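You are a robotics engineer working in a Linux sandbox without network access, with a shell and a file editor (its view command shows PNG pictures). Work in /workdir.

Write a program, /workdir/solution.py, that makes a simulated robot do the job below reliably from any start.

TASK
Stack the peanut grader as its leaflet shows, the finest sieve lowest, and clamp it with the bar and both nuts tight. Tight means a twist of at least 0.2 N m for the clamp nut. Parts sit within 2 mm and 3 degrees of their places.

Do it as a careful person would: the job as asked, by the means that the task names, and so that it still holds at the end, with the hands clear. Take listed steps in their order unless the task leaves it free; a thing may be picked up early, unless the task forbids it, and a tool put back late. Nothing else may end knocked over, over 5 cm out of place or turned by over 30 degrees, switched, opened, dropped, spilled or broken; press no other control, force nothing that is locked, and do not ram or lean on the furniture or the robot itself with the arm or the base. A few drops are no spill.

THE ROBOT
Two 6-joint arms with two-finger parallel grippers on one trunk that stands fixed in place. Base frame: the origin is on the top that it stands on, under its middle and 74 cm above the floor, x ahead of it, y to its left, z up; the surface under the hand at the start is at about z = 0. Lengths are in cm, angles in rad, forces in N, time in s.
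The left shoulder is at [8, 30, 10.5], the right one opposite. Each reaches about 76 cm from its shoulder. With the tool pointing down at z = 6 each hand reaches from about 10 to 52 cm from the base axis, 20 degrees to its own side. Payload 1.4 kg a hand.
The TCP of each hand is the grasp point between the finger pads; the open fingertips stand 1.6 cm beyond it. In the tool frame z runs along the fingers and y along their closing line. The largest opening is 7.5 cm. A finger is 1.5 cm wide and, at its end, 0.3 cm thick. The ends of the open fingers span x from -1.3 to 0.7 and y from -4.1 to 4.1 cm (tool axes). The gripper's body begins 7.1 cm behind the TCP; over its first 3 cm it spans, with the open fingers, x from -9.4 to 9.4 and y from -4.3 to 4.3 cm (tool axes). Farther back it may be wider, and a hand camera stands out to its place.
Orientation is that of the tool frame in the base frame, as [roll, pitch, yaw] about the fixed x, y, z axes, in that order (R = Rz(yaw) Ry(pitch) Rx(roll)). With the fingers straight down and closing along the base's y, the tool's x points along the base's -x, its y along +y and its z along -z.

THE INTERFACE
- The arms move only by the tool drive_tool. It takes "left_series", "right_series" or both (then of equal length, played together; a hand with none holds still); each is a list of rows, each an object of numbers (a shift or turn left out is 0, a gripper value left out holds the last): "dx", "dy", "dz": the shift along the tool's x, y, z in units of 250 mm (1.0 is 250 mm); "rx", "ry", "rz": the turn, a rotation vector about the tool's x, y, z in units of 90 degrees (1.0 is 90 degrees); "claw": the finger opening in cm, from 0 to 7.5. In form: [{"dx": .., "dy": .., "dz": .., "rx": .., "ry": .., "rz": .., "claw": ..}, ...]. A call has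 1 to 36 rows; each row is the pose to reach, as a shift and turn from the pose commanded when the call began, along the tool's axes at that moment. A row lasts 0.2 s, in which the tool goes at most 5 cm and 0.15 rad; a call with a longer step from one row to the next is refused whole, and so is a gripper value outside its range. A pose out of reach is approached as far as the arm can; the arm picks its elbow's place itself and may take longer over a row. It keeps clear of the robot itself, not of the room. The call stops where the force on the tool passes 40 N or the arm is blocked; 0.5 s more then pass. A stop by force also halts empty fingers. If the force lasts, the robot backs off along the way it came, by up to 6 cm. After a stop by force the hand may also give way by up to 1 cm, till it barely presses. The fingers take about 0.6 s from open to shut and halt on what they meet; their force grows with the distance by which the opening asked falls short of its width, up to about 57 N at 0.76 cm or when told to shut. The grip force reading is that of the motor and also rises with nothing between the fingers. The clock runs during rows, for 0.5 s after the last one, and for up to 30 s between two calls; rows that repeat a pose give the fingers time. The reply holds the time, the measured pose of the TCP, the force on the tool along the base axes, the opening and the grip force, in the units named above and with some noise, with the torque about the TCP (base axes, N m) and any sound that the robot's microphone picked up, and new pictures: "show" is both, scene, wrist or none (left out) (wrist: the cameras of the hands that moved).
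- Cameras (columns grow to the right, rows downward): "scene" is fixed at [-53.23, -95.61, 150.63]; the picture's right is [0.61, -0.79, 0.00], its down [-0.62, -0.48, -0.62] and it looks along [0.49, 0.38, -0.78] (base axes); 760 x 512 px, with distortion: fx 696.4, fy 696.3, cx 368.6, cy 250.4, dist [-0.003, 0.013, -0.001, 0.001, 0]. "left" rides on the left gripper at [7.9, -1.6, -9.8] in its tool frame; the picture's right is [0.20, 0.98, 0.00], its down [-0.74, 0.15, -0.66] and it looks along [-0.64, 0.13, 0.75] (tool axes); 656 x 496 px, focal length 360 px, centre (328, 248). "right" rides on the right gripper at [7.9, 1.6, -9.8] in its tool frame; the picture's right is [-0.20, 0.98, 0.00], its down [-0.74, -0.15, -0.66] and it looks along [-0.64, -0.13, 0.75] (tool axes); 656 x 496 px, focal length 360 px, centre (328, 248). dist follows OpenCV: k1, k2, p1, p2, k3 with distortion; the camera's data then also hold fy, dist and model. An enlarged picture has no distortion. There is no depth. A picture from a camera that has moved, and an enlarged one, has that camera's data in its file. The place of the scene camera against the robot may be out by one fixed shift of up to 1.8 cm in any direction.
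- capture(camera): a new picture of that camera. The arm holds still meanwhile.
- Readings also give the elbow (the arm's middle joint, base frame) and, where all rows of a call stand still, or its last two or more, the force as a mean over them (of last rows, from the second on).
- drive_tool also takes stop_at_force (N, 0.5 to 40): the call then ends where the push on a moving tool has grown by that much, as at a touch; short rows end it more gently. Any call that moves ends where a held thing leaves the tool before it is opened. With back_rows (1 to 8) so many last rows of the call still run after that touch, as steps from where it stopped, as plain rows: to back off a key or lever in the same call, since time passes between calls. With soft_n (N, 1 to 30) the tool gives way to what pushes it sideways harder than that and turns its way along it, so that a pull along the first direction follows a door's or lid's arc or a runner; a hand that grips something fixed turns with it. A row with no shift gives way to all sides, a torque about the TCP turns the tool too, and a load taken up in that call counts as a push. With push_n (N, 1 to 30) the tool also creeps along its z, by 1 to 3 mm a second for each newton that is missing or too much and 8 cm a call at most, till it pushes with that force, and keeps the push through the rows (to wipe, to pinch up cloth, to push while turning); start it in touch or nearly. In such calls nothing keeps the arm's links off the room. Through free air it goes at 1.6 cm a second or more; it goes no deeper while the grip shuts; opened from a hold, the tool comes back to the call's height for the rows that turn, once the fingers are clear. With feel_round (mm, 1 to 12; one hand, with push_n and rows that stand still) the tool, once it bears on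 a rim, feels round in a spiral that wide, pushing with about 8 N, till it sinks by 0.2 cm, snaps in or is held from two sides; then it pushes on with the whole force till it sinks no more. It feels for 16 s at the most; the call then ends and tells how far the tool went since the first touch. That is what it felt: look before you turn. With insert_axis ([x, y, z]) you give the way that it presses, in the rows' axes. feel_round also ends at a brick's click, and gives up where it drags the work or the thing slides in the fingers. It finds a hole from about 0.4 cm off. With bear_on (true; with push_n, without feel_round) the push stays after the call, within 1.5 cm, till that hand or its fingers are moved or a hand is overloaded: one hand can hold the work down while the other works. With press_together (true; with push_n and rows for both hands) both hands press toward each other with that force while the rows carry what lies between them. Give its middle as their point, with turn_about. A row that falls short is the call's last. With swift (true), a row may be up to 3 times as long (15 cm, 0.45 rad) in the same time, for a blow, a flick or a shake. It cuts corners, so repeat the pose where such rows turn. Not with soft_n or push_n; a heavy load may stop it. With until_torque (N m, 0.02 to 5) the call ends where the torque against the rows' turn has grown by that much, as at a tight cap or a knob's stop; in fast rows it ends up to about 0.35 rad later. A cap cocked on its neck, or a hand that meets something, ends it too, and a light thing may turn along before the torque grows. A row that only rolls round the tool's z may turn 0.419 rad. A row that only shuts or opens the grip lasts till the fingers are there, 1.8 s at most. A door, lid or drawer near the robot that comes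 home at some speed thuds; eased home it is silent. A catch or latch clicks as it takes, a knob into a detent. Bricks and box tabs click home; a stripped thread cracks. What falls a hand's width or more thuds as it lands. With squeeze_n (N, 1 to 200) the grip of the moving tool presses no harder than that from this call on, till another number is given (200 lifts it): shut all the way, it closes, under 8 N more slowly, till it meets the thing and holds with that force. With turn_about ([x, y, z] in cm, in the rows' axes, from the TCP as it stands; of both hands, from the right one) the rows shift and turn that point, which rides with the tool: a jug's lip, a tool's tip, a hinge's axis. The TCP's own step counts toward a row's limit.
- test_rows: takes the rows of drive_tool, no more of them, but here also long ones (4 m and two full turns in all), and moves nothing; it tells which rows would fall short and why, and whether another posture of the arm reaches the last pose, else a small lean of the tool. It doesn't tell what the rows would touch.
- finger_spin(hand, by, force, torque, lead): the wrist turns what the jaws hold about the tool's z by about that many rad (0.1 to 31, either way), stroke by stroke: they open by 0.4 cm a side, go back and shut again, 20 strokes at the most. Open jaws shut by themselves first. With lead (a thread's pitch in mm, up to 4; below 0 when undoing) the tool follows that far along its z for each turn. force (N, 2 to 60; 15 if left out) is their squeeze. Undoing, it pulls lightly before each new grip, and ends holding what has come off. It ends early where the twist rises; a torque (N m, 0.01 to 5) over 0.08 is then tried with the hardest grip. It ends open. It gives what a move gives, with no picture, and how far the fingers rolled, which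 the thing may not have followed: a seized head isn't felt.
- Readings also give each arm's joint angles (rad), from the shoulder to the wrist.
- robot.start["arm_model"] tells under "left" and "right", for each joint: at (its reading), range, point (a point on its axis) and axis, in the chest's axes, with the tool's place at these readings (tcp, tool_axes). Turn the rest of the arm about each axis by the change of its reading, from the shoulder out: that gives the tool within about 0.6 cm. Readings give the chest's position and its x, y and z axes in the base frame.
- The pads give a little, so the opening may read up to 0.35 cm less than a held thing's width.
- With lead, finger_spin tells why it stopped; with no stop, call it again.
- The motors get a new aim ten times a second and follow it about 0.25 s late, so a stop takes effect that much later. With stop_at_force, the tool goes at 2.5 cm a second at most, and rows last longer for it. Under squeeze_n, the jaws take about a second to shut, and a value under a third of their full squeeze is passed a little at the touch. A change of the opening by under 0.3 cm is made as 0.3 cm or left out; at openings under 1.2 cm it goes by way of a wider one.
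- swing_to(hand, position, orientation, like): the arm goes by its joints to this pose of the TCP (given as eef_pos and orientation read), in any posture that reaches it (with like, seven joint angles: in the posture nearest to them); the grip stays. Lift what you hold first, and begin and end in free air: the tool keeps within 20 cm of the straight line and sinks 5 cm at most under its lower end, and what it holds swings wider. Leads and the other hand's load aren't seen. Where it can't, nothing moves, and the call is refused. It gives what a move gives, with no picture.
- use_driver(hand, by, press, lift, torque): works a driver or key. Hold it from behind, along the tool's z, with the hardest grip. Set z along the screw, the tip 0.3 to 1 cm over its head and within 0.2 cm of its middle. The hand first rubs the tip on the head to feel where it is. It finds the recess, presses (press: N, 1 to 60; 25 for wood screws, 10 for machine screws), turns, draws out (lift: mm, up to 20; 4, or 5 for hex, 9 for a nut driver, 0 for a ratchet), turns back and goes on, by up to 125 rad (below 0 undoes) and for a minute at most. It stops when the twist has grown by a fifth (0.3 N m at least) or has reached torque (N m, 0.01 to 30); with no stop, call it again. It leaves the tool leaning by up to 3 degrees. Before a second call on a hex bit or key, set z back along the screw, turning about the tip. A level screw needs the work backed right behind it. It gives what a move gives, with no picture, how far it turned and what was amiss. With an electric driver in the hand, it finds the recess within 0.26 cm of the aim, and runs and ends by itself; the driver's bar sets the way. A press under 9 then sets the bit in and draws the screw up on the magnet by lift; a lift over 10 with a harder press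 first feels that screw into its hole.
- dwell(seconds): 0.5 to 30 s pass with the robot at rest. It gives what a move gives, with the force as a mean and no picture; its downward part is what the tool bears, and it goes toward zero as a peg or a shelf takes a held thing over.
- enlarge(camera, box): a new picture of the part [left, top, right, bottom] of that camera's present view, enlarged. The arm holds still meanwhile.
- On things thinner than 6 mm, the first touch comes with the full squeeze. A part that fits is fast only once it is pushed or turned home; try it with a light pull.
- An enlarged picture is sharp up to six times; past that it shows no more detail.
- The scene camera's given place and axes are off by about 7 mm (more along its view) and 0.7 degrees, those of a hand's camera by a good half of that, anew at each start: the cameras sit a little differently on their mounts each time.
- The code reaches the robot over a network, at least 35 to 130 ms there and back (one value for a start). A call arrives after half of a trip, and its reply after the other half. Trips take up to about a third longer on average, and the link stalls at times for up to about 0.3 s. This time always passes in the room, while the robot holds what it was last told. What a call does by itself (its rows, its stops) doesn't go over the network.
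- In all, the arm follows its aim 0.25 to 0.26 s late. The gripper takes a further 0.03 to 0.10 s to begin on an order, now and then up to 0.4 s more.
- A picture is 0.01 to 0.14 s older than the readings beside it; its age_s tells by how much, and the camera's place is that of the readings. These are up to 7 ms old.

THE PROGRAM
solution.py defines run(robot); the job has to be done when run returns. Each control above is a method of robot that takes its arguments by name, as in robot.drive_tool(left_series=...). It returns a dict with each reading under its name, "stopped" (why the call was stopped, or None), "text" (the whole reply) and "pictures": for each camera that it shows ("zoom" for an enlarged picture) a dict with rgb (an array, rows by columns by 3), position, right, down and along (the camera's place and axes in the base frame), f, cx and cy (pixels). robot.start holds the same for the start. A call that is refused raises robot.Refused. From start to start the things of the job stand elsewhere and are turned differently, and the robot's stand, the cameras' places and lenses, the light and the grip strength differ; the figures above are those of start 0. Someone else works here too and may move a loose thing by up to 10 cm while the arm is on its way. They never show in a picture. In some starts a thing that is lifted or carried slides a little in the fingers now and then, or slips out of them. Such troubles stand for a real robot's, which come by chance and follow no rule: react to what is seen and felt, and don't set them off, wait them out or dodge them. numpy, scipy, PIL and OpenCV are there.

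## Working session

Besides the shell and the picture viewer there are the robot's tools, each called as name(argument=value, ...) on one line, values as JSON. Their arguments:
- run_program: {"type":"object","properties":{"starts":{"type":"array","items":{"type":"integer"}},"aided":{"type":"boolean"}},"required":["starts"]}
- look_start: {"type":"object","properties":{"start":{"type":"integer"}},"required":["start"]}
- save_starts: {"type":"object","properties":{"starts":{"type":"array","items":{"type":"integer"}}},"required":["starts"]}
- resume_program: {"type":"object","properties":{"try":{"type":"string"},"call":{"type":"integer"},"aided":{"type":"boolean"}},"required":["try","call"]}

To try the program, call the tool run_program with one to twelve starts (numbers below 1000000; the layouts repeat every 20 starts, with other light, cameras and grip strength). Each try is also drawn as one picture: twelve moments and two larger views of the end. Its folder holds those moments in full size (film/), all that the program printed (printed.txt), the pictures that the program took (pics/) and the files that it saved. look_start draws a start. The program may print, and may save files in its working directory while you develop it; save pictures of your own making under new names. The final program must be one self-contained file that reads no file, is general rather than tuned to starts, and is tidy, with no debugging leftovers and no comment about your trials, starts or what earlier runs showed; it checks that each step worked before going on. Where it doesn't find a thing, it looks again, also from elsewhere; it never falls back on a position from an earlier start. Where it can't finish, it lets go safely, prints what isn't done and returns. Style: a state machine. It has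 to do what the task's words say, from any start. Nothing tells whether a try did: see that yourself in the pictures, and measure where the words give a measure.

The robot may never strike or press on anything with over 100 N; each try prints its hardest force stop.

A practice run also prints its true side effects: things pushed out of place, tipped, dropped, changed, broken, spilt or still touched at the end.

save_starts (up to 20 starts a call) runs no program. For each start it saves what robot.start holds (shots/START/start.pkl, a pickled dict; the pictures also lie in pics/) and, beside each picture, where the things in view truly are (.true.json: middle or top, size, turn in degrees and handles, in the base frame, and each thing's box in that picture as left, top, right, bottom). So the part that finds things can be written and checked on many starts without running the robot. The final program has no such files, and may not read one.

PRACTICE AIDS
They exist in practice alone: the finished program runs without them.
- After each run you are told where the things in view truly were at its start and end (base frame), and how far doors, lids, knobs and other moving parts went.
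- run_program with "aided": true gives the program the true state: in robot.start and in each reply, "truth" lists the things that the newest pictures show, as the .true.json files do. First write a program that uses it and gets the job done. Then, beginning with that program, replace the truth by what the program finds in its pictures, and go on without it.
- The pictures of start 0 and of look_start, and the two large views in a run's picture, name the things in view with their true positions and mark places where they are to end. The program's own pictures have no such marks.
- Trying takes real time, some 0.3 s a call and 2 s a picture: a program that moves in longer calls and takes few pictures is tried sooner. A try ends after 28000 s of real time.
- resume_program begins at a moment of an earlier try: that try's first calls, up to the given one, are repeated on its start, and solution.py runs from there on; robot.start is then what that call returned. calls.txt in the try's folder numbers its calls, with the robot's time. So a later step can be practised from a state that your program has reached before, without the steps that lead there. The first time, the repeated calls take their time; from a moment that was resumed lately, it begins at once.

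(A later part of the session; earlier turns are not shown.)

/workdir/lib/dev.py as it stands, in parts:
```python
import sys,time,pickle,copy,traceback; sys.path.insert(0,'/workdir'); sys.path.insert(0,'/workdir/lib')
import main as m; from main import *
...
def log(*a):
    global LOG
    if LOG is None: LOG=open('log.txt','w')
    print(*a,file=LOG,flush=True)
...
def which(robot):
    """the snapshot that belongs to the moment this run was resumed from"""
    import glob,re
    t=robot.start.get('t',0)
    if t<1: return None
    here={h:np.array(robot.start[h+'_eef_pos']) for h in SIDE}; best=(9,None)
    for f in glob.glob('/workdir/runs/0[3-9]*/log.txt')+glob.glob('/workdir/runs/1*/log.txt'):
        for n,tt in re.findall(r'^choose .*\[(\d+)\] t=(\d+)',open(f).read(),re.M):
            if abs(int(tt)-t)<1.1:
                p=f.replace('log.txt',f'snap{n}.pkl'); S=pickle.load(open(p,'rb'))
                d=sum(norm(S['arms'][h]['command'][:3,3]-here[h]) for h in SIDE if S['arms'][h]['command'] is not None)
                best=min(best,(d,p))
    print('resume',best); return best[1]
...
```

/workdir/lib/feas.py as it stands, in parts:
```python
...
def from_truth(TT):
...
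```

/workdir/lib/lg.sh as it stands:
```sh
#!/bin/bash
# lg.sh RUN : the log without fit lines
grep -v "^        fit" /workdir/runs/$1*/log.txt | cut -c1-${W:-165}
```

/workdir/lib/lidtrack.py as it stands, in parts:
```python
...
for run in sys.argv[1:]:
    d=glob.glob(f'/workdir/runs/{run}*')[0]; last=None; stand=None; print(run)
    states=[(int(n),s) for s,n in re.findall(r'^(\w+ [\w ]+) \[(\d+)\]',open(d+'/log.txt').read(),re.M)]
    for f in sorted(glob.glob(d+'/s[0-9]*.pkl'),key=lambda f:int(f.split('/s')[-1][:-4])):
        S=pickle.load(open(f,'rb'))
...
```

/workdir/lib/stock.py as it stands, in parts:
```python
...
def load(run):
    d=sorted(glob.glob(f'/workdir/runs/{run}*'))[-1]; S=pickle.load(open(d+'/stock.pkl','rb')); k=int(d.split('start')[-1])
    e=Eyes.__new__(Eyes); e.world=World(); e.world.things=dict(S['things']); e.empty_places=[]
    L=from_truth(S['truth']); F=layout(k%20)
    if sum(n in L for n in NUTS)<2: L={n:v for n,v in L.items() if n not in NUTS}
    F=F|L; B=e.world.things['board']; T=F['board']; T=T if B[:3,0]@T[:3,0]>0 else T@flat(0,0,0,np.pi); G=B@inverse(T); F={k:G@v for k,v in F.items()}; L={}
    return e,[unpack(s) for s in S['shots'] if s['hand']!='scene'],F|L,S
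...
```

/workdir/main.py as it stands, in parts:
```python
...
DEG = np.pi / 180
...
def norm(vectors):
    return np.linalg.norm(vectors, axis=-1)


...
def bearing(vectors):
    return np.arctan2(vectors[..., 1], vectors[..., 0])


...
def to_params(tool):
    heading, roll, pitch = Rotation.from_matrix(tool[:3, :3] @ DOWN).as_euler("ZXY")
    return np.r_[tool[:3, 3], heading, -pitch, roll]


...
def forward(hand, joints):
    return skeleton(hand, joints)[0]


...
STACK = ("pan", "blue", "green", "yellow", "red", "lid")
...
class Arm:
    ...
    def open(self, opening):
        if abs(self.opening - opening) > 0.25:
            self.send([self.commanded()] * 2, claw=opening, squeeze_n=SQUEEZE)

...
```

```bash
cd /workdir; W=170 lib/lg.sh 042_start105 | grep -v settle | awk '/^reach second/{f=1} f' | grep -v "relax" | head -90
```

```text
reach second nut [562] t=1109 cpu=76 real=1864
    plan second nut right lean 40 side 0.0 pick 15 place [65. 40.] final True goal [42.35 -4.44 20.4 ] slant 0
grasp second nut [565] t=1116 cpu=76 real=1869
    shut [569] 2.59
carry second nut [571] t=1124 cpu=76 real=1882
    stroke right lean 40 75..-5 merit 6.9
    sight [573] [ 0.23 -0.17 -2.75] [0.63 0.36 0.12] load [0.6  0.01 1.84] F [-8.3, -2.4, -8.8] TRUE [ 6.76 -0.16 21.85] tilt 0
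align second nut [573] t=1130 cpu=77 real=1891
    sight [574] [ 0.22 -0.21 -2.77] [0.48 0.4  0.1 ] load [0.59 0.02 1.86] F [-9.4, -2.3, -8.7] TRUE [ 6.76 -0.16 21.85] tilt 0
    sight [581] [ 0.04  0.01 -1.28] [ 0.51 -0.33  0.  ] load [0.58 0.01 1.86] F [3.7, 1.6, -0.7] TRUE [ 6.89  0.02 20.35] tilt 0
    sight [587] [ 0.21 -0.02 -1.25] [ 0.35 -0.69 -0.04] load [0.59 0.02 1.86] F [0.7, 0.2, -1.3] TRUE [ 6.87 -0.08 20.25] tilt 0
    sight [593] [ 0.16  0.04 -1.13] [ 0.49 -0.81  0.07] load [0.59 0.02 1.86] F [8.1, 2.8, 5.1] TRUE [ 6.87 -0.08 20.15] tilt 0
    sight [595] [ 0.01  0.04 -1.52] [ 0.03 -0.07 -0.16] load [0.59 0.02 1.85] F [-0.6, 1.1, -2.9] TRUE [ 6.89  0.02 20.55] tilt 0
start_nut second nut [595] t=1156 cpu=79 real=1949
    sight [598] [ 0.02 -0.01 -0.81] [ 0.5  -0.44 11.45] load [0.61 0.02 1.83] F [7.4, 4.1, 6.2] TRUE [ 6.99  0.01 19.95] tilt 0
release second nut [600] t=1167 cpu=79 real=1988
inspect second nut [602] t=1170 cpu=79 real=1991
    placed [604] second nut [ 6.95  0.04 19.94] tilt 1.4 TRUE [ 6.99  0.01 19.85] tilt 0
choose second nut [604] t=1174 cpu=80 real=1995
take_nut second nut [604] t=1174 cpu=80 real=1995
    stroke right lean 50 90..-20 merit 7.2
    placed [607] second nut [ 7.1   0.11 19.91] tilt 0.2 TRUE [ 6.99  0.01 19.85] tilt 0
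    placed [609] second nut [ 7.07 -0.   19.94] tilt 2.6 TRUE [ 6.99  0.01 19.85] tilt 0
    placed [611] second nut [ 7.   -0.03 19.95] tilt 2.6 TRUE [ 6.99  0.01 19.85] tilt 0
    idle [0.13] drift [ 0.03 -0.17 -0.08]
turn_nut second nut [612] t=1202 cpu=81 real=2019
    shut [613] 2.59
turn_nut second nut [617] t=1215 cpu=81 real=2052
    shut [618] 2.65
turn_nut second nut [622] t=1229 cpu=81 real=2085
    placed [623] second nut [ 7.14 -0.04 19.89] tilt 0.4 TRUE [ 6.99  0.01 19.85] tilt 0
    shut [625] 2.64
turn_nut second nut [629] t=1244 cpu=81 real=2120
    shut [630] 2.6
turn_nut second nut [634] t=1259 cpu=81 real=2155
    shut [635] 2.66
turn_nut second nut [639] t=1272 cpu=81 real=2187
    placed [640] second nut [ 7.21  0.12 19.76] tilt 0.1 TRUE [ 6.99  0.01 19.65] tilt 0
    shut [643] 2.64
turn_nut second nut [647] t=1289 cpu=82 real=2223
    shut [648] 2.64
turn_nut second nut [652] t=1303 cpu=82 real=2259
    shut [653] 2.66
turn_nut second nut [657] t=1316 cpu=82 real=2295
    placed [658] second nut [ 7.15  0.16 19.64] tilt 0.5 TRUE [ 6.99  0.01 19.55] tilt 0
    shut [659] 2.6
turn_nut second nut [663] t=1331 cpu=82 real=2334
    shut [664] 2.64
turn_nut second nut [668] t=1345 cpu=82 real=2369
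    shut [670] 2.67
turn_nut second nut [674] t=1360 cpu=82 real=2414
    placed [675] second nut [ 7.14 -0.02 19.53] tilt 0.5 TRUE [ 6.99  0.01 19.45] tilt 0
    shut [677] 2.59
turn_nut second nut [681] t=1376 cpu=83 real=2454
    shut [682] 2.65
turn_nut second nut [686] t=1389 cpu=83 real=2492
    shut [687] 2.65
turn_nut second nut [691] t=1403 cpu=83 real=2530
    placed [692] second nut [ 7.11 -0.03 19.42] tilt 0.2 TRUE [ 6.99  0.01 19.35] tilt 0
    shut [693] 2.59
    piece [694] twist 0.15 F [8.0, 1.6, 5.7] grip 28.1 lag [ 0.09 -0.19 -0.33] -0.8
    piece [695] twist 0.14 F [6.8, 2.7, 4.3] grip 27.7 lag [ 0.06 -0.19 -0.36] -0.7
    piece [696] twist 0.15 F [5.0, 2.3, 3.6] grip 27.5 lag [ 0.04 -0.17 -0.39] -1.0
    piece [697] twist 0.16 F [-4.7, -5.7, -2.0] grip 28.2 lag [ 0.06 -0.2  -0.27] -0.3
    piece [698] twist 0.2 F [-4.0, -6.0, -1.3] grip 27.7 lag [ 0.07 -0.2  -0.29] -0.6
    piece [699] twist 0.16 F [-5.2, -7.3, -1.1] grip 27.9 lag [ 0.08 -0.2  -0.31] -0.9
    piece [700] twist 0.13 F [-3.8, -8.5, -0.1] grip 27.4 lag [ 0.09 -0.21 -0.3 ] -0.8
turn_nut second nut [703] t=1424 cpu=83 real=2602
    shut [704] 2.66
    piece [705] twist 0.15 F [8.3, 1.2, 4.6] grip 28.4 lag [ 0.11 -0.15 -0.08] -0.5
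    piece [706] twist 0.14 F [6.8, 3.0, 4.4] grip 28.3 lag [ 0.09 -0.15 -0.1 ] -0.6
    piece [707] twist 0.1 F [6.0, 3.0, 5.7] grip 28.8 lag [ 0.08 -0.15 -0.14] -0.4
    piece [708] twist 0.17 F [-5.5, -5.5, 0.4] grip 27.8 lag [ 0.08 -0.2  -0.01] -0.4
    piece [709] twist 0.14 F [-4.3, -5.1, 1.1] grip 27.9 lag [ 0.12 -0.2  -0.05] -0.4
    piece [710] twist 0.13 F [-4.0, -7.5, -0.1] grip 28.1 lag [ 0.13 -0.2  -0.03] -0.9
    piece [711] twist 0.11 F [-4.7, -9.7, -0.1] grip 28.5 lag [ 0.15 -0.23 -0.05] -0.7
turn_nut second nut [714] t=1443 cpu=83 real=2666
    shut [715] 2.63
    piece [716] twist 0.11 F [8.6, 1.1, 5.0] grip 28.2 lag [ 0.09 -0.21 -0.13] -0.7
    piece [717] twist 0.15 F [7.7, 1.5, 4.9] grip 27.7 lag [ 0.07 -0.18 -0.13] -0.5
    piece [718] twist 0.13 F [6.5, 2.1, 5.3] grip 27.5 lag [ 0.03 -0.2  -0.17] -0.2
    piece [719] twist 0.17 F [-3.2, -4.3, -2.4] grip 27.8 lag [ 0.04 -0.17 -0.06] -0.6
    piece [720] twist 0.14 F [-4.7, -6.8, -3.1] grip 27.3 lag [ 0.05 -0.2  -0.09] -0.3
    piece [721] twist 0.15 F [-3.4, -6.4, -0.3] grip 26.9 lag [ 0.09 -0.19 -0.08] -0.7
    piece [722] twist 0.14 F [-3.0, -9.7, 0.1] grip 26.5 lag [ 0.09 -0.21 -0.09] -0.8
turn_nut second nut [725] t=1463 cpu=83 real=2731
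    placed [726] second nut [ 7.16 -0.06 19.3 ] tilt 0.1 TRUE [ 6.99  0.01 19.25] tilt 0
    shut [727] 2.64
    piece [728] twist 0.12 F [8.8, 1.7, 5.5] grip 27.9 lag [ 0.11 -0.22 -0.31] -0.6
    piece [729] twist 0.14 F [7.0, 1.2, 5.0] grip 28.0 lag [ 0.09 -0.2  -0.31] -0.7
```

```bash
cd /workdir; cat > lib/stacktrack.py <<'E'
import sys,glob,pickle,re; sys.path.insert(0,'/workdir/lib')
from dev import *
for run in sys.argv[1:]:
    d=glob.glob(f'/workdir/runs/{run}*')[0]; last=None; known={}; print(run)
    states=[(int(n),s) for s,n in re.findall(r'^(\w+ [\w ]+) \[(\d+)\]',open(d+'/log.txt').read(),re.M)]
    for f in sorted(glob.glob(d+'/s[0-9]*.pkl'),key=lambda f:int(f.split('/s')[-1][:-4])):
        S=pickle.load(open(f,'rb'))
        if not S['truth']: continue
        known|=from_truth(S['truth'])
        if 'lid' not in known or known['lid'][2,3]<15 or norm(known['lid'][:2,3]-known['stand'][:2,3])>1 or known['lid'][2,3]>16.45: continue
        b=np.array(known['stand'][:2,3]); base=b if last is None else base
        now=' '.join(f"{n[:3]}({known[n][0,3]-base[0]:+.1f},{known[n][1,3]-base[1]:+.1f},{bearing(known[n][:3,0])/DEG:.0f})" for n in ('stand',)+STACK+('bar',) if n in known and norm(known[n][:2,3]-b)<1).replace('+0.0','0').replace('-0.0','0').replace('0.','.')
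        if now!=last: print('  ',S['call'],[s for n,s in states if n<S['call']][-1][:16],now)
        last=now
E
python lib/stacktrack.py 042_start105 042_start112 042_start104 | cut -c1-190
```

```text
042_start105
   294 lower lid sta(0,0,-81) pan(0,+.1,63) blu(-.1,+.1,81) gre(-.1,+.1,-107) yel(0,+.1,7) red(0,0,166) lid(0,-.1,94)
   305 inspect lid sta(0,0,-81) pan(0,+.1,63) blu(-.1,+.1,81) gre(-.1,+.1,-107) yel(0,+.1,7) red(0,0,166) lid(-.1,0,94)
   343 thread bar sta(0,0,-81) pan(0,+.1,63) blu(-.1,+.1,81) gre(-.1,+.1,-107) yel(0,+.1,7) red(0,0,166) lid(-.1,0,94) bar(-.1,+.1,-80)
   350 thread bar sta(0,0,-81) pan(0,+.1,63) blu(-.1,+.1,81) gre(-.1,+.1,-107) yel(0,+.1,7) red(0,0,166) lid(-.1,0,94) bar(-.4,+.1,-81)
   355 thread bar sta(0,0,-81) pan(0,+.1,63) blu(-.1,+.1,81) gre(-.1,+.1,-107) yel(0,+.1,7) red(0,0,166) lid(-.1,0,94) bar(-.2,+.1,-81)
   357 thread bar sta(0,0,-81) pan(0,+.1,63) blu(-.1,+.1,81) gre(-.1,+.1,-107) yel(0,+.1,7) red(0,0,166) lid(-.1,0,94) bar(0,0,-81)
   362 let_down bar sta(0,0,-81) pan(0,+.1,63) blu(-.1,+.1,81) gre(-.1,+.1,-107) yel(0,+.1,7) red(0,0,166) lid(-.1,0,94) bar(0,+.1,-81)
   623 turn_nut second  sta(0,0,-81) pan(0,+.1,63) blu(-.1,+.1,81) gre(-.1,+.1,-107) yel(-.1,+.1,7) red(-.1,0,166) lid(-.2,0,94) bar(0,+.1,-81)
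   658 turn_nut second  sta(0,0,-81) pan(0,+.1,63) blu(-.1,+.1,81) gre(-.1,+.1,-107) yel(-.1,+.1,7) red(-.2,0,166) lid(-.3,0,94) bar(0,+.1,-81)
   675 turn_nut second  sta(0,0,-81) pan(0,+.1,63) blu(-.1,+.1,81) gre(-.1,+.1,-107) yel(-.2,+.1,7) red(-.2,0,166) lid(-.3,0,94) bar(0,+.1,-81)
042_start112
   280 lower lid sta(0,0,-177) pan(0,0,10) blu(0,+.1,7) gre(0,0,12) yel(0,+.1,-45) red(0,+.1,-41) lid(0,+.2,-127)
   291 inspect lid sta(0,0,-177) pan(0,0,10) blu(0,+.1,7) gre(0,0,12) yel(0,+.1,-45) red(-.1,+.1,-40) lid(-.1,+.1,-127)
   313 thread bar sta(0,0,-177) pan(0,0,10) blu(0,+.1,7) gre(0,0,12) yel(0,+.1,-45) red(-.1,+.1,-40) lid(-.1,+.1,-127) bar(-.1,+.1,3)
   320 thread bar sta(0,0,-177) pan(0,0,10) blu(0,+.1,7) gre(0,0,12) yel(0,+.1,-45) red(-.1,+.1,-40) lid(-.1,+.1,-127) bar(-.2,0,3)
   322 thread bar sta(0,0,-177) pan(0,0,10) blu(0,+.1,7) gre(0,0,12) yel(0,+.1,-45) red(-.1,+.1,-40) lid(-.1,+.1,-127) bar(0,-.1,3)
   327 let_down bar sta(0,0,-177) pan(0,0,10) blu(0,+.1,7) gre(0,0,12) yel(0,+.1,-45) red(-.1,+.1,-40) lid(-.1,+.1,-127) bar(0,0,3)
   374 start_nut first  sta(0,0,-177) pan(0,0,10) blu(0,+.1,7) gre(-.1,0,12) yel(0,+.1,-45) red(-.1,+.1,-40) lid(-.1,+.1,-127) bar(0,0,3)
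   399 turn_nut first n sta(0,0,-177) pan(0,0,10) blu(0,+.1,7) gre(-.1,0,12) yel(0,+.1,-45) red(-.1,+.1,-41) lid(-.1,+.1,-127) bar(0,0,3)
   431 turn_nut first n sta(0,0,-177) pan(0,0,10) blu(0,+.1,7) gre(-.1,0,12) yel(0,+.1,-45) red(-.1,+.2,-41) lid(-.1,+.1,-127) bar(0,0,3)
   447 turn_nut first n sta(0,0,-177) pan(0,0,10) blu(0,+.1,7) gre(-.1,0,12) yel(0,+.1,-45) red(-.1,+.2,-41) lid(-.1,+.2,-127) bar(0,0,3)
   463 turn_nut first n sta(0,0,-177) pan(0,0,10) blu(0,+.1,7) gre(-.1,+.1,12) yel(0,+.1,-45) red(-.1,+.2,-41) lid(-.1,+.2,-127) bar(0,0,3)
   479 turn_nut first n sta(0,0,-177) pan(0,0,10) blu(0,+.1,7) gre(-.1,+.1,12) yel(0,+.2,-45) red(-.1,+.2,-41) lid(-.1,+.2,-127) bar(0,0,3)
   510 turn_nut first n sta(0,0,-177) pan(0,0,10) blu(0,+.1,7) gre(-.1,+.1,12) yel(0,+.2,-45) red(-.1,+.2,-41) lid(-.1,+.3,-127) bar(0,0,3)
   543 turn_nut first n sta(0,0,-178) pan(0,0,10) blu(0,+.1,7) gre(-.1,+.1,12) yel(0,+.2,-45) red(-.1,+.3,-41) lid(-.1,+.3,-127) bar(0,+.1,2)
   549 turn_nut first n sta(0,0,-178) pan(0,0,10) blu(0,+.1,7) gre(-.1,+.1,12) yel(0,+.2,-45) red(-.1,+.3,-41) lid(-.1,+.3,-127) bar(0,0,2)
   635 start_nut second sta(+.2,+.2,-179) pan(+.2,+.2,8) blu(+.1,+.3,5) gre(+.1,+.4,10) yel(+.1,+.4,-46) red(+.1,+.5,-42) lid(+.1,+.5,-129) bar(+.1,+.3,1)
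   639 carry second nut sta(+.2,+.2,-179) pan(+.2,+.2,8) blu(+.1,+.3,5) gre(+.1,+.4,10) yel(+.2,+.4,-47) red(+.3,+.4,-43) lid(+.2,+.5,-130) bar(+.1,+.3,1)
   641 recover second n sta(+.2,+.2,-179) pan(+.2,+.2,8) blu(+.1,+.3,5) gre(+.1,+.4,10) yel(+.2,+.4,-47) red(+.3,+.4,-43) lid(+.3,+.4,-130) bar(+.1,+.3,1)
   652 find second nut sta(+.2,+.2,-179) pan(+.2,+.3,8) blu(+.1,+.3,5) gre(+.1,+.4,10) yel(+.2,+.4,-47) red(+.3,+.3,-43) lid(+.3,+.4,-129) bar(+.1,+.3,1)
   703 start_nut second sta(+.2,+.2,-179) pan(+.2,+.3,8) blu(+.1,+.3,5) gre(+.1,+.4,10) yel(+.2,+.4,-47) red(+.3,+.4,-43) lid(+.3,+.4,-129) bar(+.1,+.3,1)
   721 start_nut second sta(+.2,+.2,-179) pan(+.2,+.3,8) blu(+.1,+.3,5) gre(+.1,+.4,10) yel(+.2,+.4,-47) red(+.3,+.3,-43) lid(+.3,+.4,-129) bar(+.1,+.3,1)
   763 turn_nut second  sta(+.2,+.2,-179) pan(+.2,+.3,8) blu(+.1,+.3,5) gre(+.1,+.4,10) yel(+.2,+.4,-47) red(+.3,+.4,-43) lid(+.3,+.4,-129) bar(+.1,+.3,1)
   795 turn_nut second  sta(+.2,+.2,-179) pan(+.2,+.3,8) blu(+.1,+.3,5) gre(+.2,+.4,10) yel(+.2,+.4,-47) red(+.3,+.4,-43) lid(+.3,+.4,-129) bar(+.1,+.3,1)
   894 turn_nut second  sta(+.2,+.2,-179) pan(+.2,+.3,8) blu(+.1,+.3,5) gre(+.2,+.4,10) yel(+.2,+.4,-47) red(+.3,+.4,-43) lid(+.3,+.5,-129) bar(+.2,+.3,1)
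   929 turn_nut second  sta(+.2,+.2,-179) pan(+.2,+.3,8) blu(+.2,+.3,5) gre(+.2,+.4,10) yel(+.2,+.4,-47) red(+.3,+.4,-43) lid(+.3,+.5,-129) bar(+.2,+.3,1)
   1120 turn_nut second  sta(+.2,+.2,-179) pan(+.2,+.3,8) blu(+.2,+.3,5) gre(+.2,+.4,10) yel(+.2,+.4,-47) red(+.3,+.5,-43) lid(+.3,+.5,-130) bar(+.2,+.3,1)
042_start104
   307 lower lid sta(0,0,-90) pan(0,0,135) blu(+.1,0,152) gre(+.1,0,-91) yel(0,0,150) red(0,0,122) lid(0,0,143)
   357 thread bar sta(0,0,-90) pan(0,0,135) blu(+.1,0,152) gre(+.1,0,-91) yel(0,0,150) red(0,0,122) lid(0,0,143) bar(+.1,+.2,91)
   363 thread bar sta(0,0,-90) pan(0,0,135) blu(+.1,0,152) gre(+.1,0,-91) yel(0,0,150) red(0,0,122) lid(0,0,143) bar(+.1,+.1,90)
   365 thread bar sta(0,0,-90) pan(0,0,135) blu(+.1,0,152) gre(+.1,0,-91) yel(0,0,150) red(0,0,122) lid(0,0,143) bar(0,+.1,90)
   372 let_down bar sta(0,0,-90) pan(0,0,135) blu(+.1,0,152) gre(+.1,0,-91) yel(0,0,150) red(0,0,122) lid(0,0,143) bar(+.1,0,90)
   491 turn_nut first n sta(0,0,-90) pan(0,0,135) blu(+.1,0,152) gre(0,0,-91) yel(0,0,150) red(0,0,122) lid(-.1,0,143) bar(0,0,90)
   507 turn_nut first n sta(0,0,-90) pan(0,0,135) blu(+.1,0,152) gre(0,0,-91) yel(0,0,150) red(-.1,0,122) lid(-.1,0,143) bar(0,0,90)
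```

```bash
cd /workdir; W=165 lib/lg.sh 042_start112 | grep -v settle | awk '/^reach second/{f=1} /^turn_nut second/{exit} f' | head -100
```

```text
reach second nut [552] t=1103 cpu=77 real=1962
    plan second nut left lean 40 side 0.0 pick -25 place [-15.  40.] final False goal [42.77  6.65 20.4 ] slant 0
grasp second nut [555] t=1110 cpu=78 real=1968
    shut [559] 2.64
carry second nut [561] t=1119 cpu=78 real=1983
    sight [563] [ 0.05  0.04 -2.27] [-0.21 -0.05  0.24] load [0.71 0.01 1.98] F [5.7, -3.3, 4.3] TRUE [-0.   -0.1  21.35] tilt 0
align second nut [563] t=1124 cpu=79 real=1991
    sight [564] [ 0.07  0.04 -2.26] [-0.16 -0.2   0.31] load [0.72 0.01 1.99] F [7.0, -2.9, 6.0] TRUE [-0.   -0.1  21.35] tilt 0
    sight [567] [ 0.14  0.1  -0.41] [ 0.19 -0.23  0.24] load [ 0.73 -0.    1.99] F [3.5, -1.0, 0.9] TRUE [-0.   -0.1  19.45] tilt 0
    sight [571] [-0.03 -0.   -0.51] [-0.13 -0.54  0.03] load [0.72 0.   2.  ] F [-1.2, 1.5, -3.1] TRUE [-0.11 -0.2  19.55] tilt 0
lower second nut [571] t=1134 cpu=80 real=2006
    sight [573] [-0.16 -0.   -0.13] [ 0.37  0.51 -0.21] load [0.72 0.01 1.99] F [4.4, -4.7, 5.8] TRUE [-0.11 -0.2  19.15] tilt 0
    relax [573] twist -0.08 F [4.4, -4.7, 5.8] grip 29.4
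release second nut [574] t=1138 cpu=80 real=2018
reach second nut [577] t=1142 cpu=80 real=2022
    plan second nut left lean 65 side 0.0 pick -90 place [-25.  65.] final True goal [49.75  7.18 20.4 ] slant 0
grasp second nut [581] t=1156 cpu=80 real=2032
  TROUBLE the second nut has moved
recover second nut [583] t=1158 cpu=81 real=2034
reach second nut [585] t=1161 cpu=81 real=2036
    plan second nut left lean 75 side 0.0 pick -95 place [-30.  75.] final True goal [49.75  7.18 20.4 ] slant 0
grasp second nut [589] t=1176 cpu=81 real=2046
    shut [593] 2.64
carry second nut [595] t=1185 cpu=81 real=2063
    stroke left lean 75 -35..-90 merit 4.5
    sight [597] [ 0.15 -0.53 -2.29] [-0.26 -0.37 -2.01] load [0.56 0.05 1.  ] F [5.0, -0.4, 1.4] TRUE [-6.08 -1.09 21.05] tilt 5
align second nut [597] t=1190 cpu=82 real=2070
    sight [598] [ 0.16 -0.53 -2.3 ] [ 0.67  0.69 -1.91] load [0.54 0.05 1.  ] F [3.9, -0.7, 1.9] TRUE [-6.08 -1.09 21.05] tilt 5
    sight [604] [ 0.19 -0.08 -1.48] [ 2.16  2.55 -0.07] load [0.67 0.08 0.84] F [0.6, 0.8, -1.3] TRUE [-6.17 -0.48 20.35] tilt 4
    sight [610] [-0.05 -0.05 -1.46] [-1.99  3.49  0.07] load [0.53 0.01 0.96] F [-0.5, 0.0, -3.6] TRUE [-6.52 -0.47 20.35] tilt 0
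    sight [616] [ 0.17  0.14 -1.6 ] [ 1.69 -2.86 -0.08] load [0.66 0.05 0.84] F [-0.6, -0.7, 1.6] TRUE [-6.28 -0.28 20.45] tilt 3
    sight [622] [-0.07 -0.29 -1.53] [-0.37  1.36 -0.59] load [0.62 0.   0.87] F [4.2, -0.8, 0.2] TRUE [-6.63 -0.67 20.45] tilt 0
    sight [628] [-0.11  0.04 -1.55] [ 0.37 -0.43  0.39] load [0.61 0.02 0.88] F [1.7, 0.3, 0.3] TRUE [-6.62 -0.37 20.35] tilt 0
start_nut second nut [628] t=1227 cpu=84 real=2144
    sight [631] [-0.01  0.02 -1.29] [-0.22  0.22 12.55] load [0.69 0.06 0.82] F [-5.6, 0.5, -1.4] TRUE [-6.72 -0.37 20.25] tilt 0
    relax [631] twist 0.14 F [-5.6, 0.5, -1.4] grip 28.6
      [633 drive_tool] None the left tool went since the first touch: [0.32, -0.04, -0.3]
    felt [633] t=1253
  TROUBLE the second nut is not in the hand
recover second nut [635] t=1255 cpu=84 real=2255
carry second nut [637] t=1258 cpu=85 real=2265
    stroke left lean 75 -35..-90 merit 4.5
  TROUBLE the second nut is not in the hand
recover second nut [639] t=1261 cpu=85 real=2275
carry second nut [641] t=1264 cpu=85 real=2286
    stroke left lean 75 -35..-90 merit 4.5
  TROUBLE the second nut is not in the hand
recover second nut [643] t=1267 cpu=85 real=2291
    relax [646] twist 0.1 F [-0.4, -1.1, 3.2] grip 27.9
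find second nut [649] t=1278 cpu=85 real=2311
reach second nut [656] t=1299 cpu=87 real=2328
    plan second nut right lean 75 side 0.0 pick 100 place [90. 75.] final True goal [49.88  6.68 20.4 ] slant 0
reach second nut [661] t=1317 cpu=87 real=2341
    plan second nut right lean 75 side 0.0 pick 100 place [90. 75.] final True goal [49.88  6.68 20.4 ] slant 0
grasp second nut [664] t=1334 cpu=88 real=2353
    shut [668] 2.64
carry second nut [670] t=1343 cpu=88 real=2366
    stroke right lean 75 90..40 merit 4.4
    sight [672] [ 0.27  0.72 -2.75] [-0.22 -0.29 -0.91] load [ 0.77 -0.01  1.23] F [-10.6, -3.5, -4.7] TRUE [-6.79  0.82 21.55] tilt 0
align second nut [672] t=1346 cpu=89 real=2371
    sight [673] [ 0.19  0.84 -2.72] [ 2.78 -1.58 -1.09] load [ 0.84 -0.08  1.15] F [-10.7, -4.2, -4.8] TRUE [-6.79  0.82 21.55] tilt 0
    sight [676] [-0.32 -0.04 -1.36] [ 1.61  1.26 -1.3 ] load [ 0.9  -0.04  1.  ] F [-7.2, -3.7, -3.1] TRUE [-7.26  0.33 20.35] tilt 3
    sight [682] [-0.07 -0.25 -1.35] [-0.68 -0.77  0.26] load [ 0.89 -0.08  1.06] F [3.1, 1.1, -0.7] TRUE [-6.93  0.32 20.25] tilt 5
    sight [688] [ 0.07 -0.23 -1.39] [ 1.27  0.37 -0.99] load [ 0.87 -0.08  1.1 ] F [7.5, 3.3, 0.3] TRUE [-6.74  0.42 20.25] tilt 4
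    sight [694] [ 0.36 -0.18 -1.72] [-1.98  0.19 -0.15] load [0.81 0.   1.09] F [-1.2, 0.1, 0.3] TRUE [-6.53  0.41 20.55] tilt 5
    sight [696] [-0.15 -0.03 -1.5 ] [ 0.01 -0.18  0.23] load [ 0.86 -0.13  1.11] F [-8.9, -4.1, -3.0] TRUE [-6.95  0.62 20.45] tilt 3
start_nut second nut [696] t=1375 cpu=91 real=2427
    sight [699] [ 0.09  0.39 -1.22] [ 2.41  0.46 11.88] load [ 0.9  -0.08  1.06] F [8.5, 2.6, 3.3] TRUE [-6.74  0.72 20.25] tilt 4
    relax [699] twist 0.09 F [8.5, 2.6, 3.3] grip 30.2
      [701 drive_tool] stopped in row 3 (right hand): it sank and bears again, or is held from two sides; the commanded pose is now the measured one the right tool w
    felt [701] t=1401
    sight [703] [-0.87  0.89 -0.92] [-8.8  12.04  9.61] load [ 0.94 -0.05  0.79] F [-1.1, 0.6, -0.6] TRUE [-7.4   1.13 19.97] tilt 15
align second nut [704] t=1405 cpu=92 real=2536
    sight [705] [-0.76  1.05 -2.53] [-9.23 12.32 10.13] load [ 0.98 -0.03  0.74] F [-0.8, 1.0, -5.0] TRUE [-7.41  1.13 21.67] tilt 14
    sight [712] [-0.07 -0.08 -1.58] [-0.33 -0.1  -0.56] load [ 1.01 -0.04  0.68] F [7.0, 3.0, 3.0] TRUE [-7.   -0.18 20.75] tilt 0
    sight [718] [-0.04  0.03 -1.44] [-0.07 -0.09  0.01] load [ 1.02 -0.02  0.68] F [-1.5, -1.3, -4.2] TRUE [-7.    0.02 20.55] tilt 0
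start_nut second nut [718] t=1422 cpu=93 real=2565
    sight [721] [-0.17 -0.29 -0.84] [-1.39  0.16 12.06] load [ 1.06 -0.05  0.66] F [8.8, 3.3, 1.9] TRUE [-7.    0.02 19.95] tilt 0
    relax [722] twist 0.14 F [5.4, 3.1, 0.6] grip 30.4
release second nut [723] t=1431 cpu=93 real=2601
inspect second nut [725] t=1434 cpu=93 real=2605
    placed [727] second nut [ 6.92 -0.06 19.96] tilt 0.4 TRUE [-7.    0.02 19.85] tilt 0
choose second nut [727] t=1437 cpu=94 real=2608
take_nut second nut [727] t=1437 cpu=94 real=2608
    stroke left lean 45 -25..-55 merit 5.5
    placed [731] second nut [ 7.13 -0.07 19.94] tilt 0.7 TRUE [-7.    0.02 19.85] tilt 0
    placed [733] second nut [ 7.22 -0.12 19.93] tilt 0.6 TRUE [-7.    0.02 19.85] tilt 0
    placed [735] second nut [ 7.06 -0.08 19.98] tilt 0.2 TRUE [-7.    0.02 19.85] tilt 0
    idle [0.09] drift [ 0.31 -0.05 -0.15]
```

```bash
cd /workdir; W=160 lib/lg.sh 042_start113 | grep -v settle | awk '/^reach second/{f=1} /^turn_nut second/{exit} f' | grep -v "^align\|^carry\|^release\|relax" | head -90
```

```text
reach second nut [645] t=1187 cpu=98 real=2007
    plan second nut left lean 40 side 0.0 pick 30 place [ 60. -30.] final False goal [36.37 16.01  1.5 ] slant 22
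reach second nut [648] t=1194 cpu=99 real=2013
    plan second nut left lean 25 side 0.0 pick -75 place [120. -35.] final False goal [24.01 21.27  1.64] slant 32
grasp second nut [651] t=1203 cpu=100 real=2020
    shut [656] 2.6
set_down second nut [659] t=1220 cpu=100 real=2038
reach second nut [664] t=1226 cpu=101 real=2049
    plan second nut left lean 40 side 0.0 pick 10 place [-30.  40.] final False goal [37.71  1.8  20.4 ] slant 0
reach second nut [668] t=1238 cpu=102 real=2058
    plan second nut left lean -35 side 0.0 pick -150 place [-15.  50.] final False goal [ 23.4  -14.     2.63] slant 93
grasp second nut [671] t=1250 cpu=102 real=2066
    shut [676] 2.58
set_down second nut [679] t=1266 cpu=103 real=2087
reach second nut [684] t=1272 cpu=103 real=2099
    plan second nut left lean 40 side 0.0 pick -80 place [-30.  40.] final False goal [37.71  1.8  20.4 ] slant 0
reach second nut [689] t=1293 cpu=105 real=2115
    plan second nut right lean -30 side 0.0 pick -105 place [-30.  45.] final False goal [ 27.71 -14.08   1.4 ] slant 14
grasp second nut [694] t=1310 cpu=106 real=2127
  TROUBLE the second nut has moved
recover second nut [696] t=1313 cpu=107 real=2130
reach second nut [698] t=1316 cpu=107 real=2132
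    plan second nut right lean -30 side 0.0 pick -90 place [90. 40.] final False goal [ 27.8  -24.45   1.43] slant 16
grasp second nut [702] t=1328 cpu=108 real=2141
    shut [707] 2.6
set_down second nut [710] t=1344 cpu=109 real=2164
reach second nut [715] t=1351 cpu=109 real=2175
    plan second nut right lean 50 side 0.0 pick 90 place [80. 50.] final True goal [44.49  1.24 20.4 ] slant 0
grasp second nut [719] t=1363 cpu=109 real=2184
    shut [723] 2.6
    stroke right lean 50 75..20 merit 5.8
    sight [727] [ 0.3   0.15 -2.73] [ 4.17 -1.22  0.03] load [0.79 0.01 1.75] F [-9.2, -4.0, -8.0] TRUE [ 6.74 -0.11 21.95] tilt 0
    sight [728] [ 0.27  0.1  -2.72] [ 4.38 -0.93 -0.26] load [0.79 0.   1.75] F [-8.7, -5.0, -8.0] TRUE [ 6.74 -0.11 21.95] tilt 0
    sight [733] [ 0.09 -0.16 -1.43] [-0.92 -0.41 -0.12] load [0.77 0.01 1.8 ] F [3.1, 1.3, 2.0] TRUE [ 6.84  0.1  20.65] tilt 6
    sight [739] [-0.    0.03 -1.61] [ 0.1  -0.16  0.19] load [0.7  0.02 1.9 ] F [-0.2, 0.2, -0.2] TRUE [ 6.96 -0.09 20.85] tilt 6
start_nut second nut [739] t=1391 cpu=111 real=2223
    sight [742] [ 0.05 -0.02 -0.85] [ 0.43  0.36 11.53] load [0.7  0.01 1.85] F [7.6, 3.5, 4.9] TRUE [ 6.93 -0.12 19.95] tilt 0
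inspect second nut [746] t=1403 cpu=112 real=2259
    placed [748] second nut [ 6.54  0.14 19.47] tilt 1.4 TRUE [ 6.93 -0.12 19.85] tilt 0
choose second nut [748] t=1405 cpu=112 real=2261
take_nut second nut [748] t=1405 cpu=112 real=2261
    stroke right lean 45 70..20 merit 6.0
    placed [751] second nut [ 7.04  0.01 19.86] tilt 0.4 TRUE [ 6.93 -0.12 19.85] tilt 0
    placed [753] second nut [ 6.94 -0.09 19.99] tilt 0.1 TRUE [ 6.93 -0.12 19.85] tilt 0
    placed [755] second nut [ 7.03 -0.15 19.99] tilt 0.4 TRUE [ 6.93 -0.12 19.85] tilt 0
    idle [0.13] drift [-0.14  0.16 -0.1 ]
```

```bash
cd /workdir; W=160 lib/lg.sh 042_start126 | grep -v settle | awk '/^thread bar/{f=1} /^reach first/{exit} f' | head -40;  W=160 lib/lg.sh 042_start126 | grep -v settle | grep -B14 -A22 "missed the second"
```

```text
thread bar [316] t=612 cpu=65 real=766
    sight [324] [-0.13  0.38 -3.32] [-0.31  0.3   0.31] load [-0.07 -0.06  4.23] F [-0.6, 0.5, -2.9] TRUE [ 0.39  0.14 21.05] tilt 0
    sight [331] [-0.    0.16 -2.8 ] [ 0.13 -0.93  0.13] load [-0.09 -0.05  4.23] F [1.2, -1.0, 0.6] TRUE [ 0.1   0.01 20.65] tilt 0
    sight [338] [-0.09 -0.09 -2.68] [ 0.07  0.19 -0.19] load [-0.07 -0.04  4.21] F [1.3, -0.6, -4.1] TRUE [-0.11  0.09 20.55] tilt 0
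    sight [343] [ 0.04 -0.1  -2.77] [-0.01  0.25 -0.1 ] load [-0.07 -0.04  4.21] F [2.1, 1.1, -3.0] TRUE [-0.1  -0.01 20.65] tilt 0
    sight [345] [-0.01 -0.13 -1.44] [-0.06 -0.13  0.1 ] load [-0.06 -0.03  4.21] F [3.3, -0.5, 2.0] TRUE [-0.1  -0.01 19.35] tilt 0
let_down bar [345] t=649 cpu=67 real=814
    sight [346] [-0.01 -0.13 -1.43] [-0.08 -0.17  0.09] load [-0.05 -0.03  4.2 ] F [3.7, 0.3, 1.8] TRUE [-0.1  -0.01 19.35] tilt 0
    sight [348] [ 0.03 -0.07 -0.97] [ 2.42 -0.31 -0.51] load [0.25 0.03 4.28] F [3.7, -0.1, 1.5] TRUE [-0.1  -0.01 19.15] tilt 0
    sight [350] [ 0.06 -0.14 -0.4 ] [ 0.16 -0.04 -0.15] load [0.25 0.01 4.29] F [8.2, 2.2, 1.3] TRUE [-0.1  -0.01 18.55] tilt 0
  TROUBLE the bar is not in the hand
recover bar [352] t=658 cpu=69 real=847
carry bar [354] t=662 cpu=69 real=855
    sight [356] [-2.41  0.01 -4.19] [ 0.01  0.38 -0.35] load [-0.07 -0.04  4.21] F [-9.3, -1.0, -6.3] TRUE [-0.05  2.41 22.05] tilt 0
align bar [356] t=664 cpu=70 real=858
    sight [357] [-2.41  0.05 -4.21] [ 0.03  0.8  -0.32] load [-0.06 -0.03  4.2 ] F [-9.5, -0.7, -6.7] TRUE [-0.05  2.41 22.05] tilt 0
    sight [364] [-2.62  0.36 -3.41] [ 0.07 -0.64  0.05] load [-0.06 -0.03  4.19] F [6.4, 1.4, 1.8] TRUE [ 0.13  2.63 21.25] tilt 0
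    sight [371] [-2.51  0.31 -4.08] [ 0.15 -0.37  0.06] load [-0.07 -0.04  4.21] F [-5.8, -0.4, -6.8] TRUE [ 0.24  2.54 21.95] tilt 0
thread bar [371] t=682 cpu=71 real=882
    sight [376] [-0.13  0.34 -3.37] [-0.26  0.31  0.51] load [-0.06 -0.02  4.22] F [-2.5, 0.1, -4.2] TRUE [ 0.39  0.14 21.25] tilt 0
    sight [381] [ 0.09  0.12 -2.9 ] [-0.13  0.04 -0.04] load [-0.06 -0.03  4.2 ] F [-3.4, -1.5, -2.6] TRUE [ 0.01 -0.1  20.75] tilt 0
    sight [387] [-0.07 -0.08 -2.74] [-0.04  0.13  0.26] load [-0.06 -0.02  4.21] F [3.0, -0.4, 2.8] TRUE [-0.01  0.1  20.65] tilt 0
    sight [394] [ 0.14  0.11 -2.85] [-0.07 -0.01  0.15] load [-0.05 -0.02  4.21] F [-6.6, -2.0, -4.5] TRUE [ 0.01 -0.1  20.65] tilt 0
    sight [396] [-0.03 -0.26 -1.02] [ 3.75 -0.53 -0.84] load [0.28 0.05 4.47] F [2.1, -1.1, 3.3] TRUE [-0.11  0.09 19.25] tilt 0
let_down bar [396] t=714 cpu=73 real=929
    sight [397] [-0.05 -0.25 -1.06] [ 3.27 -0.62 -0.69] load [0.22 0.04 4.45] F [0.6, -0.7, 1.1] TRUE [-0.11  0.09 19.25] tilt 0
    sight [399] [-0.01 -0.27 -1.01] [-0.28  0.17  0.25] load [ 0.09 -0.    4.43] F [8.5, 1.8, 1.6] TRUE [-0.1  -0.01 19.15] tilt 0
    sight [401] [ 0.06 -0.18 -0.58] [ 0.03 -0.01 -0.12] load [0.14 0.02 4.42] F [-2.6, 0.2, -0.3] TRUE [ 0.01 -0.1  18.75] tilt 0
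    sight [403] [-0.11 -0.25 -0.33] [-1.43  0.97 -0.34] load [ 0.02 -0.03  4.29] F [4.0, 0.1, 2.5] TRUE [-0.01  0.1  18.25] tilt 0
    relax [403] twist -0.07 F [4.0, 0.1, 2.5] grip 51.8
release bar [404] t=724 cpu=75 real=969
inspect bar [406] t=727 cpu=75 real=972
    placed [408] bar [ 0.12 -0.09 18.  ] tilt 0.7 TRUE [-0.11  0.09 17.95] tilt 0
choose bar [408] t=730 cpu=75 real=975
    piece [780] twist 0.12 F [-8.3, 0.2, 0.1] grip 29.9 lag [-0.09 -0.03 -0.06] -0.4
    relax [780] twist 0.12 F [-8.3, 0.2, 0.1] grip 29.9
turn_nut second nut [783] t=1532 cpu=94 real=2873
    placed [784] second nut [ 7.09 -0.15 19.27] tilt 0.6 TRUE [-7.03 -0.04 19.15] tilt 0
    shut [785] 2.6
    piece [786] twist 0.11 F [3.4, -6.0, 3.9] grip 30.0 lag [-0.15 -0.15 -0.18] -0.8
    piece [787] twist 0.16 F [3.8, -4.3, 3.4] grip 30.5 lag [-0.15 -0.09 -0.21] -0.8
    piece [788] twist 0.13 F [4.0, -4.7, 3.4] grip 30.5 lag [-0.15 -0.05 -0.24] -0.7
    piece [789] twist 0.12 F [-6.1, 2.0, -0.3] grip 30.2 lag [-0.15 -0.01 -0.21] -0.5
    piece [790] twist 0.16 F [-6.3, 0.2, 0.2] grip 30.7 lag [-0.13 -0.01 -0.24] -0.6
    piece [791] twist 0.29 F [-7.0, -1.0, 0.2] grip 30.6 lag [-0.11 -0.02 -0.23] -0.9
    relax [791] twist 0.29 F [-7.0, -1.0, 0.2] grip 30.6
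turn_nut second nut [794] t=1550 cpu=94 real=2939
    shut [798] 0.0
  TROUBLE the fingers missed the second nut
recover second nut [798] t=1556 cpu=94 real=2961
choose second nut [800] t=1559 cpu=94 real=2971
take_nut second nut [800] t=1559 cpu=94 real=2971
    stroke left lean 55 20..-80 merit 7.1
    placed [803] second nut [ 7.14 -0.17 19.19] tilt 0.5 TRUE [-7.03 -0.04 19.15] tilt 0
    placed [805] second nut [ 7.11 -0.14 19.2 ] tilt 0.6 TRUE [-7.03 -0.04 19.15] tilt 0
    placed [807] second nut [ 6.88 -0.01 19.25] tilt 1.2 TRUE [-7.03 -0.04 19.15] tilt 0
    idle [0.12] drift [ 0.05  0.04 -0.19]
turn_nut second nut [808] t=1584 cpu=95 real=2997
    shut [809] 2.64
    piece [810] twist 0.33 F [3.3, -6.4, 3.8] grip 28.8 lag [-0.09  0.02  0.  ] -1.2
    shut [811] 2.57
    piece [812] twist 0.64 F [4.2, -5.4, 3.1] grip 41.6 lag [-0.12  0.11 -0.01] -1.6
    relax [812] twist 0.64 F [4.2, -5.4, 3.1] grip 41.6
    placed [815] second nut [ 7.01 -0.18 19.24] tilt 0.4 TRUE [-7.03 -0.04 19.15] tilt 0
choose second nut [816] t=1595 cpu=96 real=3025
finish second nut [816] t=1595 cpu=96 real=3025
report second nut [817] t=1600 cpu=96 real=3029
```

```bash
cd /workdir; grep -v "^        fit" runs/042_start126/log.txt | grep -A12 "relax \[791\]" | cut -c1-200; sed -n '790,800p' runs/042_start126/calls.txt; python - <<'E'
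import pickle,sys; sys.path.insert(0,'/workdir'); from main import *
np.set_printoptions(precision=3,suppress=True,linewidth=200)
M=pickle.load(open('runs/042_start126/moves.pkl','rb'))
for n,h,q0,c,q1,aim in M:
    if 781<=n<=785 or 792<=n<=799: print(n,h,len(c),to_params(forward(h,c[-1])),to_params(forward(h,q1)))
E
grep -h "shut \[" runs/042*/log.txt | awk '{print $3}' | sort -n | uniq -c | sort -k2 -n | awk '$2<0.2 || ($2>0.5 && $2<2.2)'
```

```text
    relax [791] twist 0.29 F [-7.0, -1.0, 0.2] grip 30.6
turn_nut second nut [794] t=1550 cpu=94 real=2939
        settle 3 calls [1.89 0.03 0.11] -> [1.94 0.04 0.19] [-1.95 -3.24  2.12]
    shut [798] 0.0
  TROUBLE the fingers missed the second nut
recover second nut [798] t=1556 cpu=94 real=2961
choose second nut [800] t=1559 cpu=94 real=2971
take_nut second nut [800] t=1559 cpu=94 real=2971
    stroke left lean 55 20..-80 merit 7.1
    placed [803] second nut [ 7.14 -0.17 19.19] tilt 0.5 TRUE [-7.03 -0.04 19.15] tilt 0
    placed [805] second nut [ 7.11 -0.14 19.2 ] tilt 0.6 TRUE [-7.03 -0.04 19.15] tilt 0
    placed [807] second nut [ 6.88 -0.01 19.25] tilt 1.2 TRUE [-7.03 -0.04 19.15] tilt 0
    idle [0.12] drift [ 0.05  0.04 -0.19]
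790 1542.0 s drive_tool
791 1543.6 s drive_tool
792 1544.4 s drive_tool
793 1545.5 s drive_tool
794 1550.3 s drive_tool
795 1551.5 s drive_tool
796 1552.6 s drive_tool
797 1553.8 s drive_tool
798 1555.8 s drive_tool
799 1557.1 s drive_tool
800 1559.1 s drive_tool
781 left 1 [45.32   8.06  22.    -1.399  0.967  0.01 ] [45.27   8.    22.01  -1.399  0.967  0.01 ]
782 left 2 [45.32   8.06  22.    -1.399  0.967  0.01 ] [45.28   8.04  22.01  -1.399  0.967  0.01 ]
783 left 20 [44.466  6.747 21.951  0.354  0.95   0.045] [44.4    6.77  22.03   0.336  0.942  0.034]
784 left 1 [44.466  6.747 21.951  0.354  0.95   0.045] [44.38   6.79  22.04   0.337  0.942  0.033]
785 left 2 [44.466  6.747 21.951  0.354  0.95   0.045] [44.42   6.84  22.09   0.344  0.947  0.033]
792 left 1 [45.33   8.05  22.06  -1.391  0.972  0.007] [45.31   8.02  22.08  -1.391  0.972  0.007]
793 left 2 [45.33   8.05  22.06  -1.391  0.972  0.007] [45.31   8.03  22.08  -1.391  0.972  0.007]
794 left 20 [44.449  6.784 21.861  0.354  0.949  0.043] [42.48   6.81  21.86   0.292  0.89   0.078]
795 left 3 [44.013  6.731 20.191  0.345  0.918  0.075] [42.45   6.79  21.79   0.297  0.892  0.078]
796 left 3 [43.904  6.803 19.931  0.347  0.917  0.086] [42.44   6.79  21.78   0.301  0.896  0.079]
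797 left 3 [43.861  6.865 19.902  0.342  0.92   0.097] [42.43   6.8   21.78   0.299  0.898  0.08 ]
798 left 2 [43.861  6.865 19.902  0.342  0.92   0.097] [42.73   6.55  20.99   0.304  0.898  0.09 ]
799 left 2 [43.861  6.865 19.902  0.342  0.92   0.097] [42.06   8.33  21.27   0.326  0.914  0.176]
      1 0.0
```

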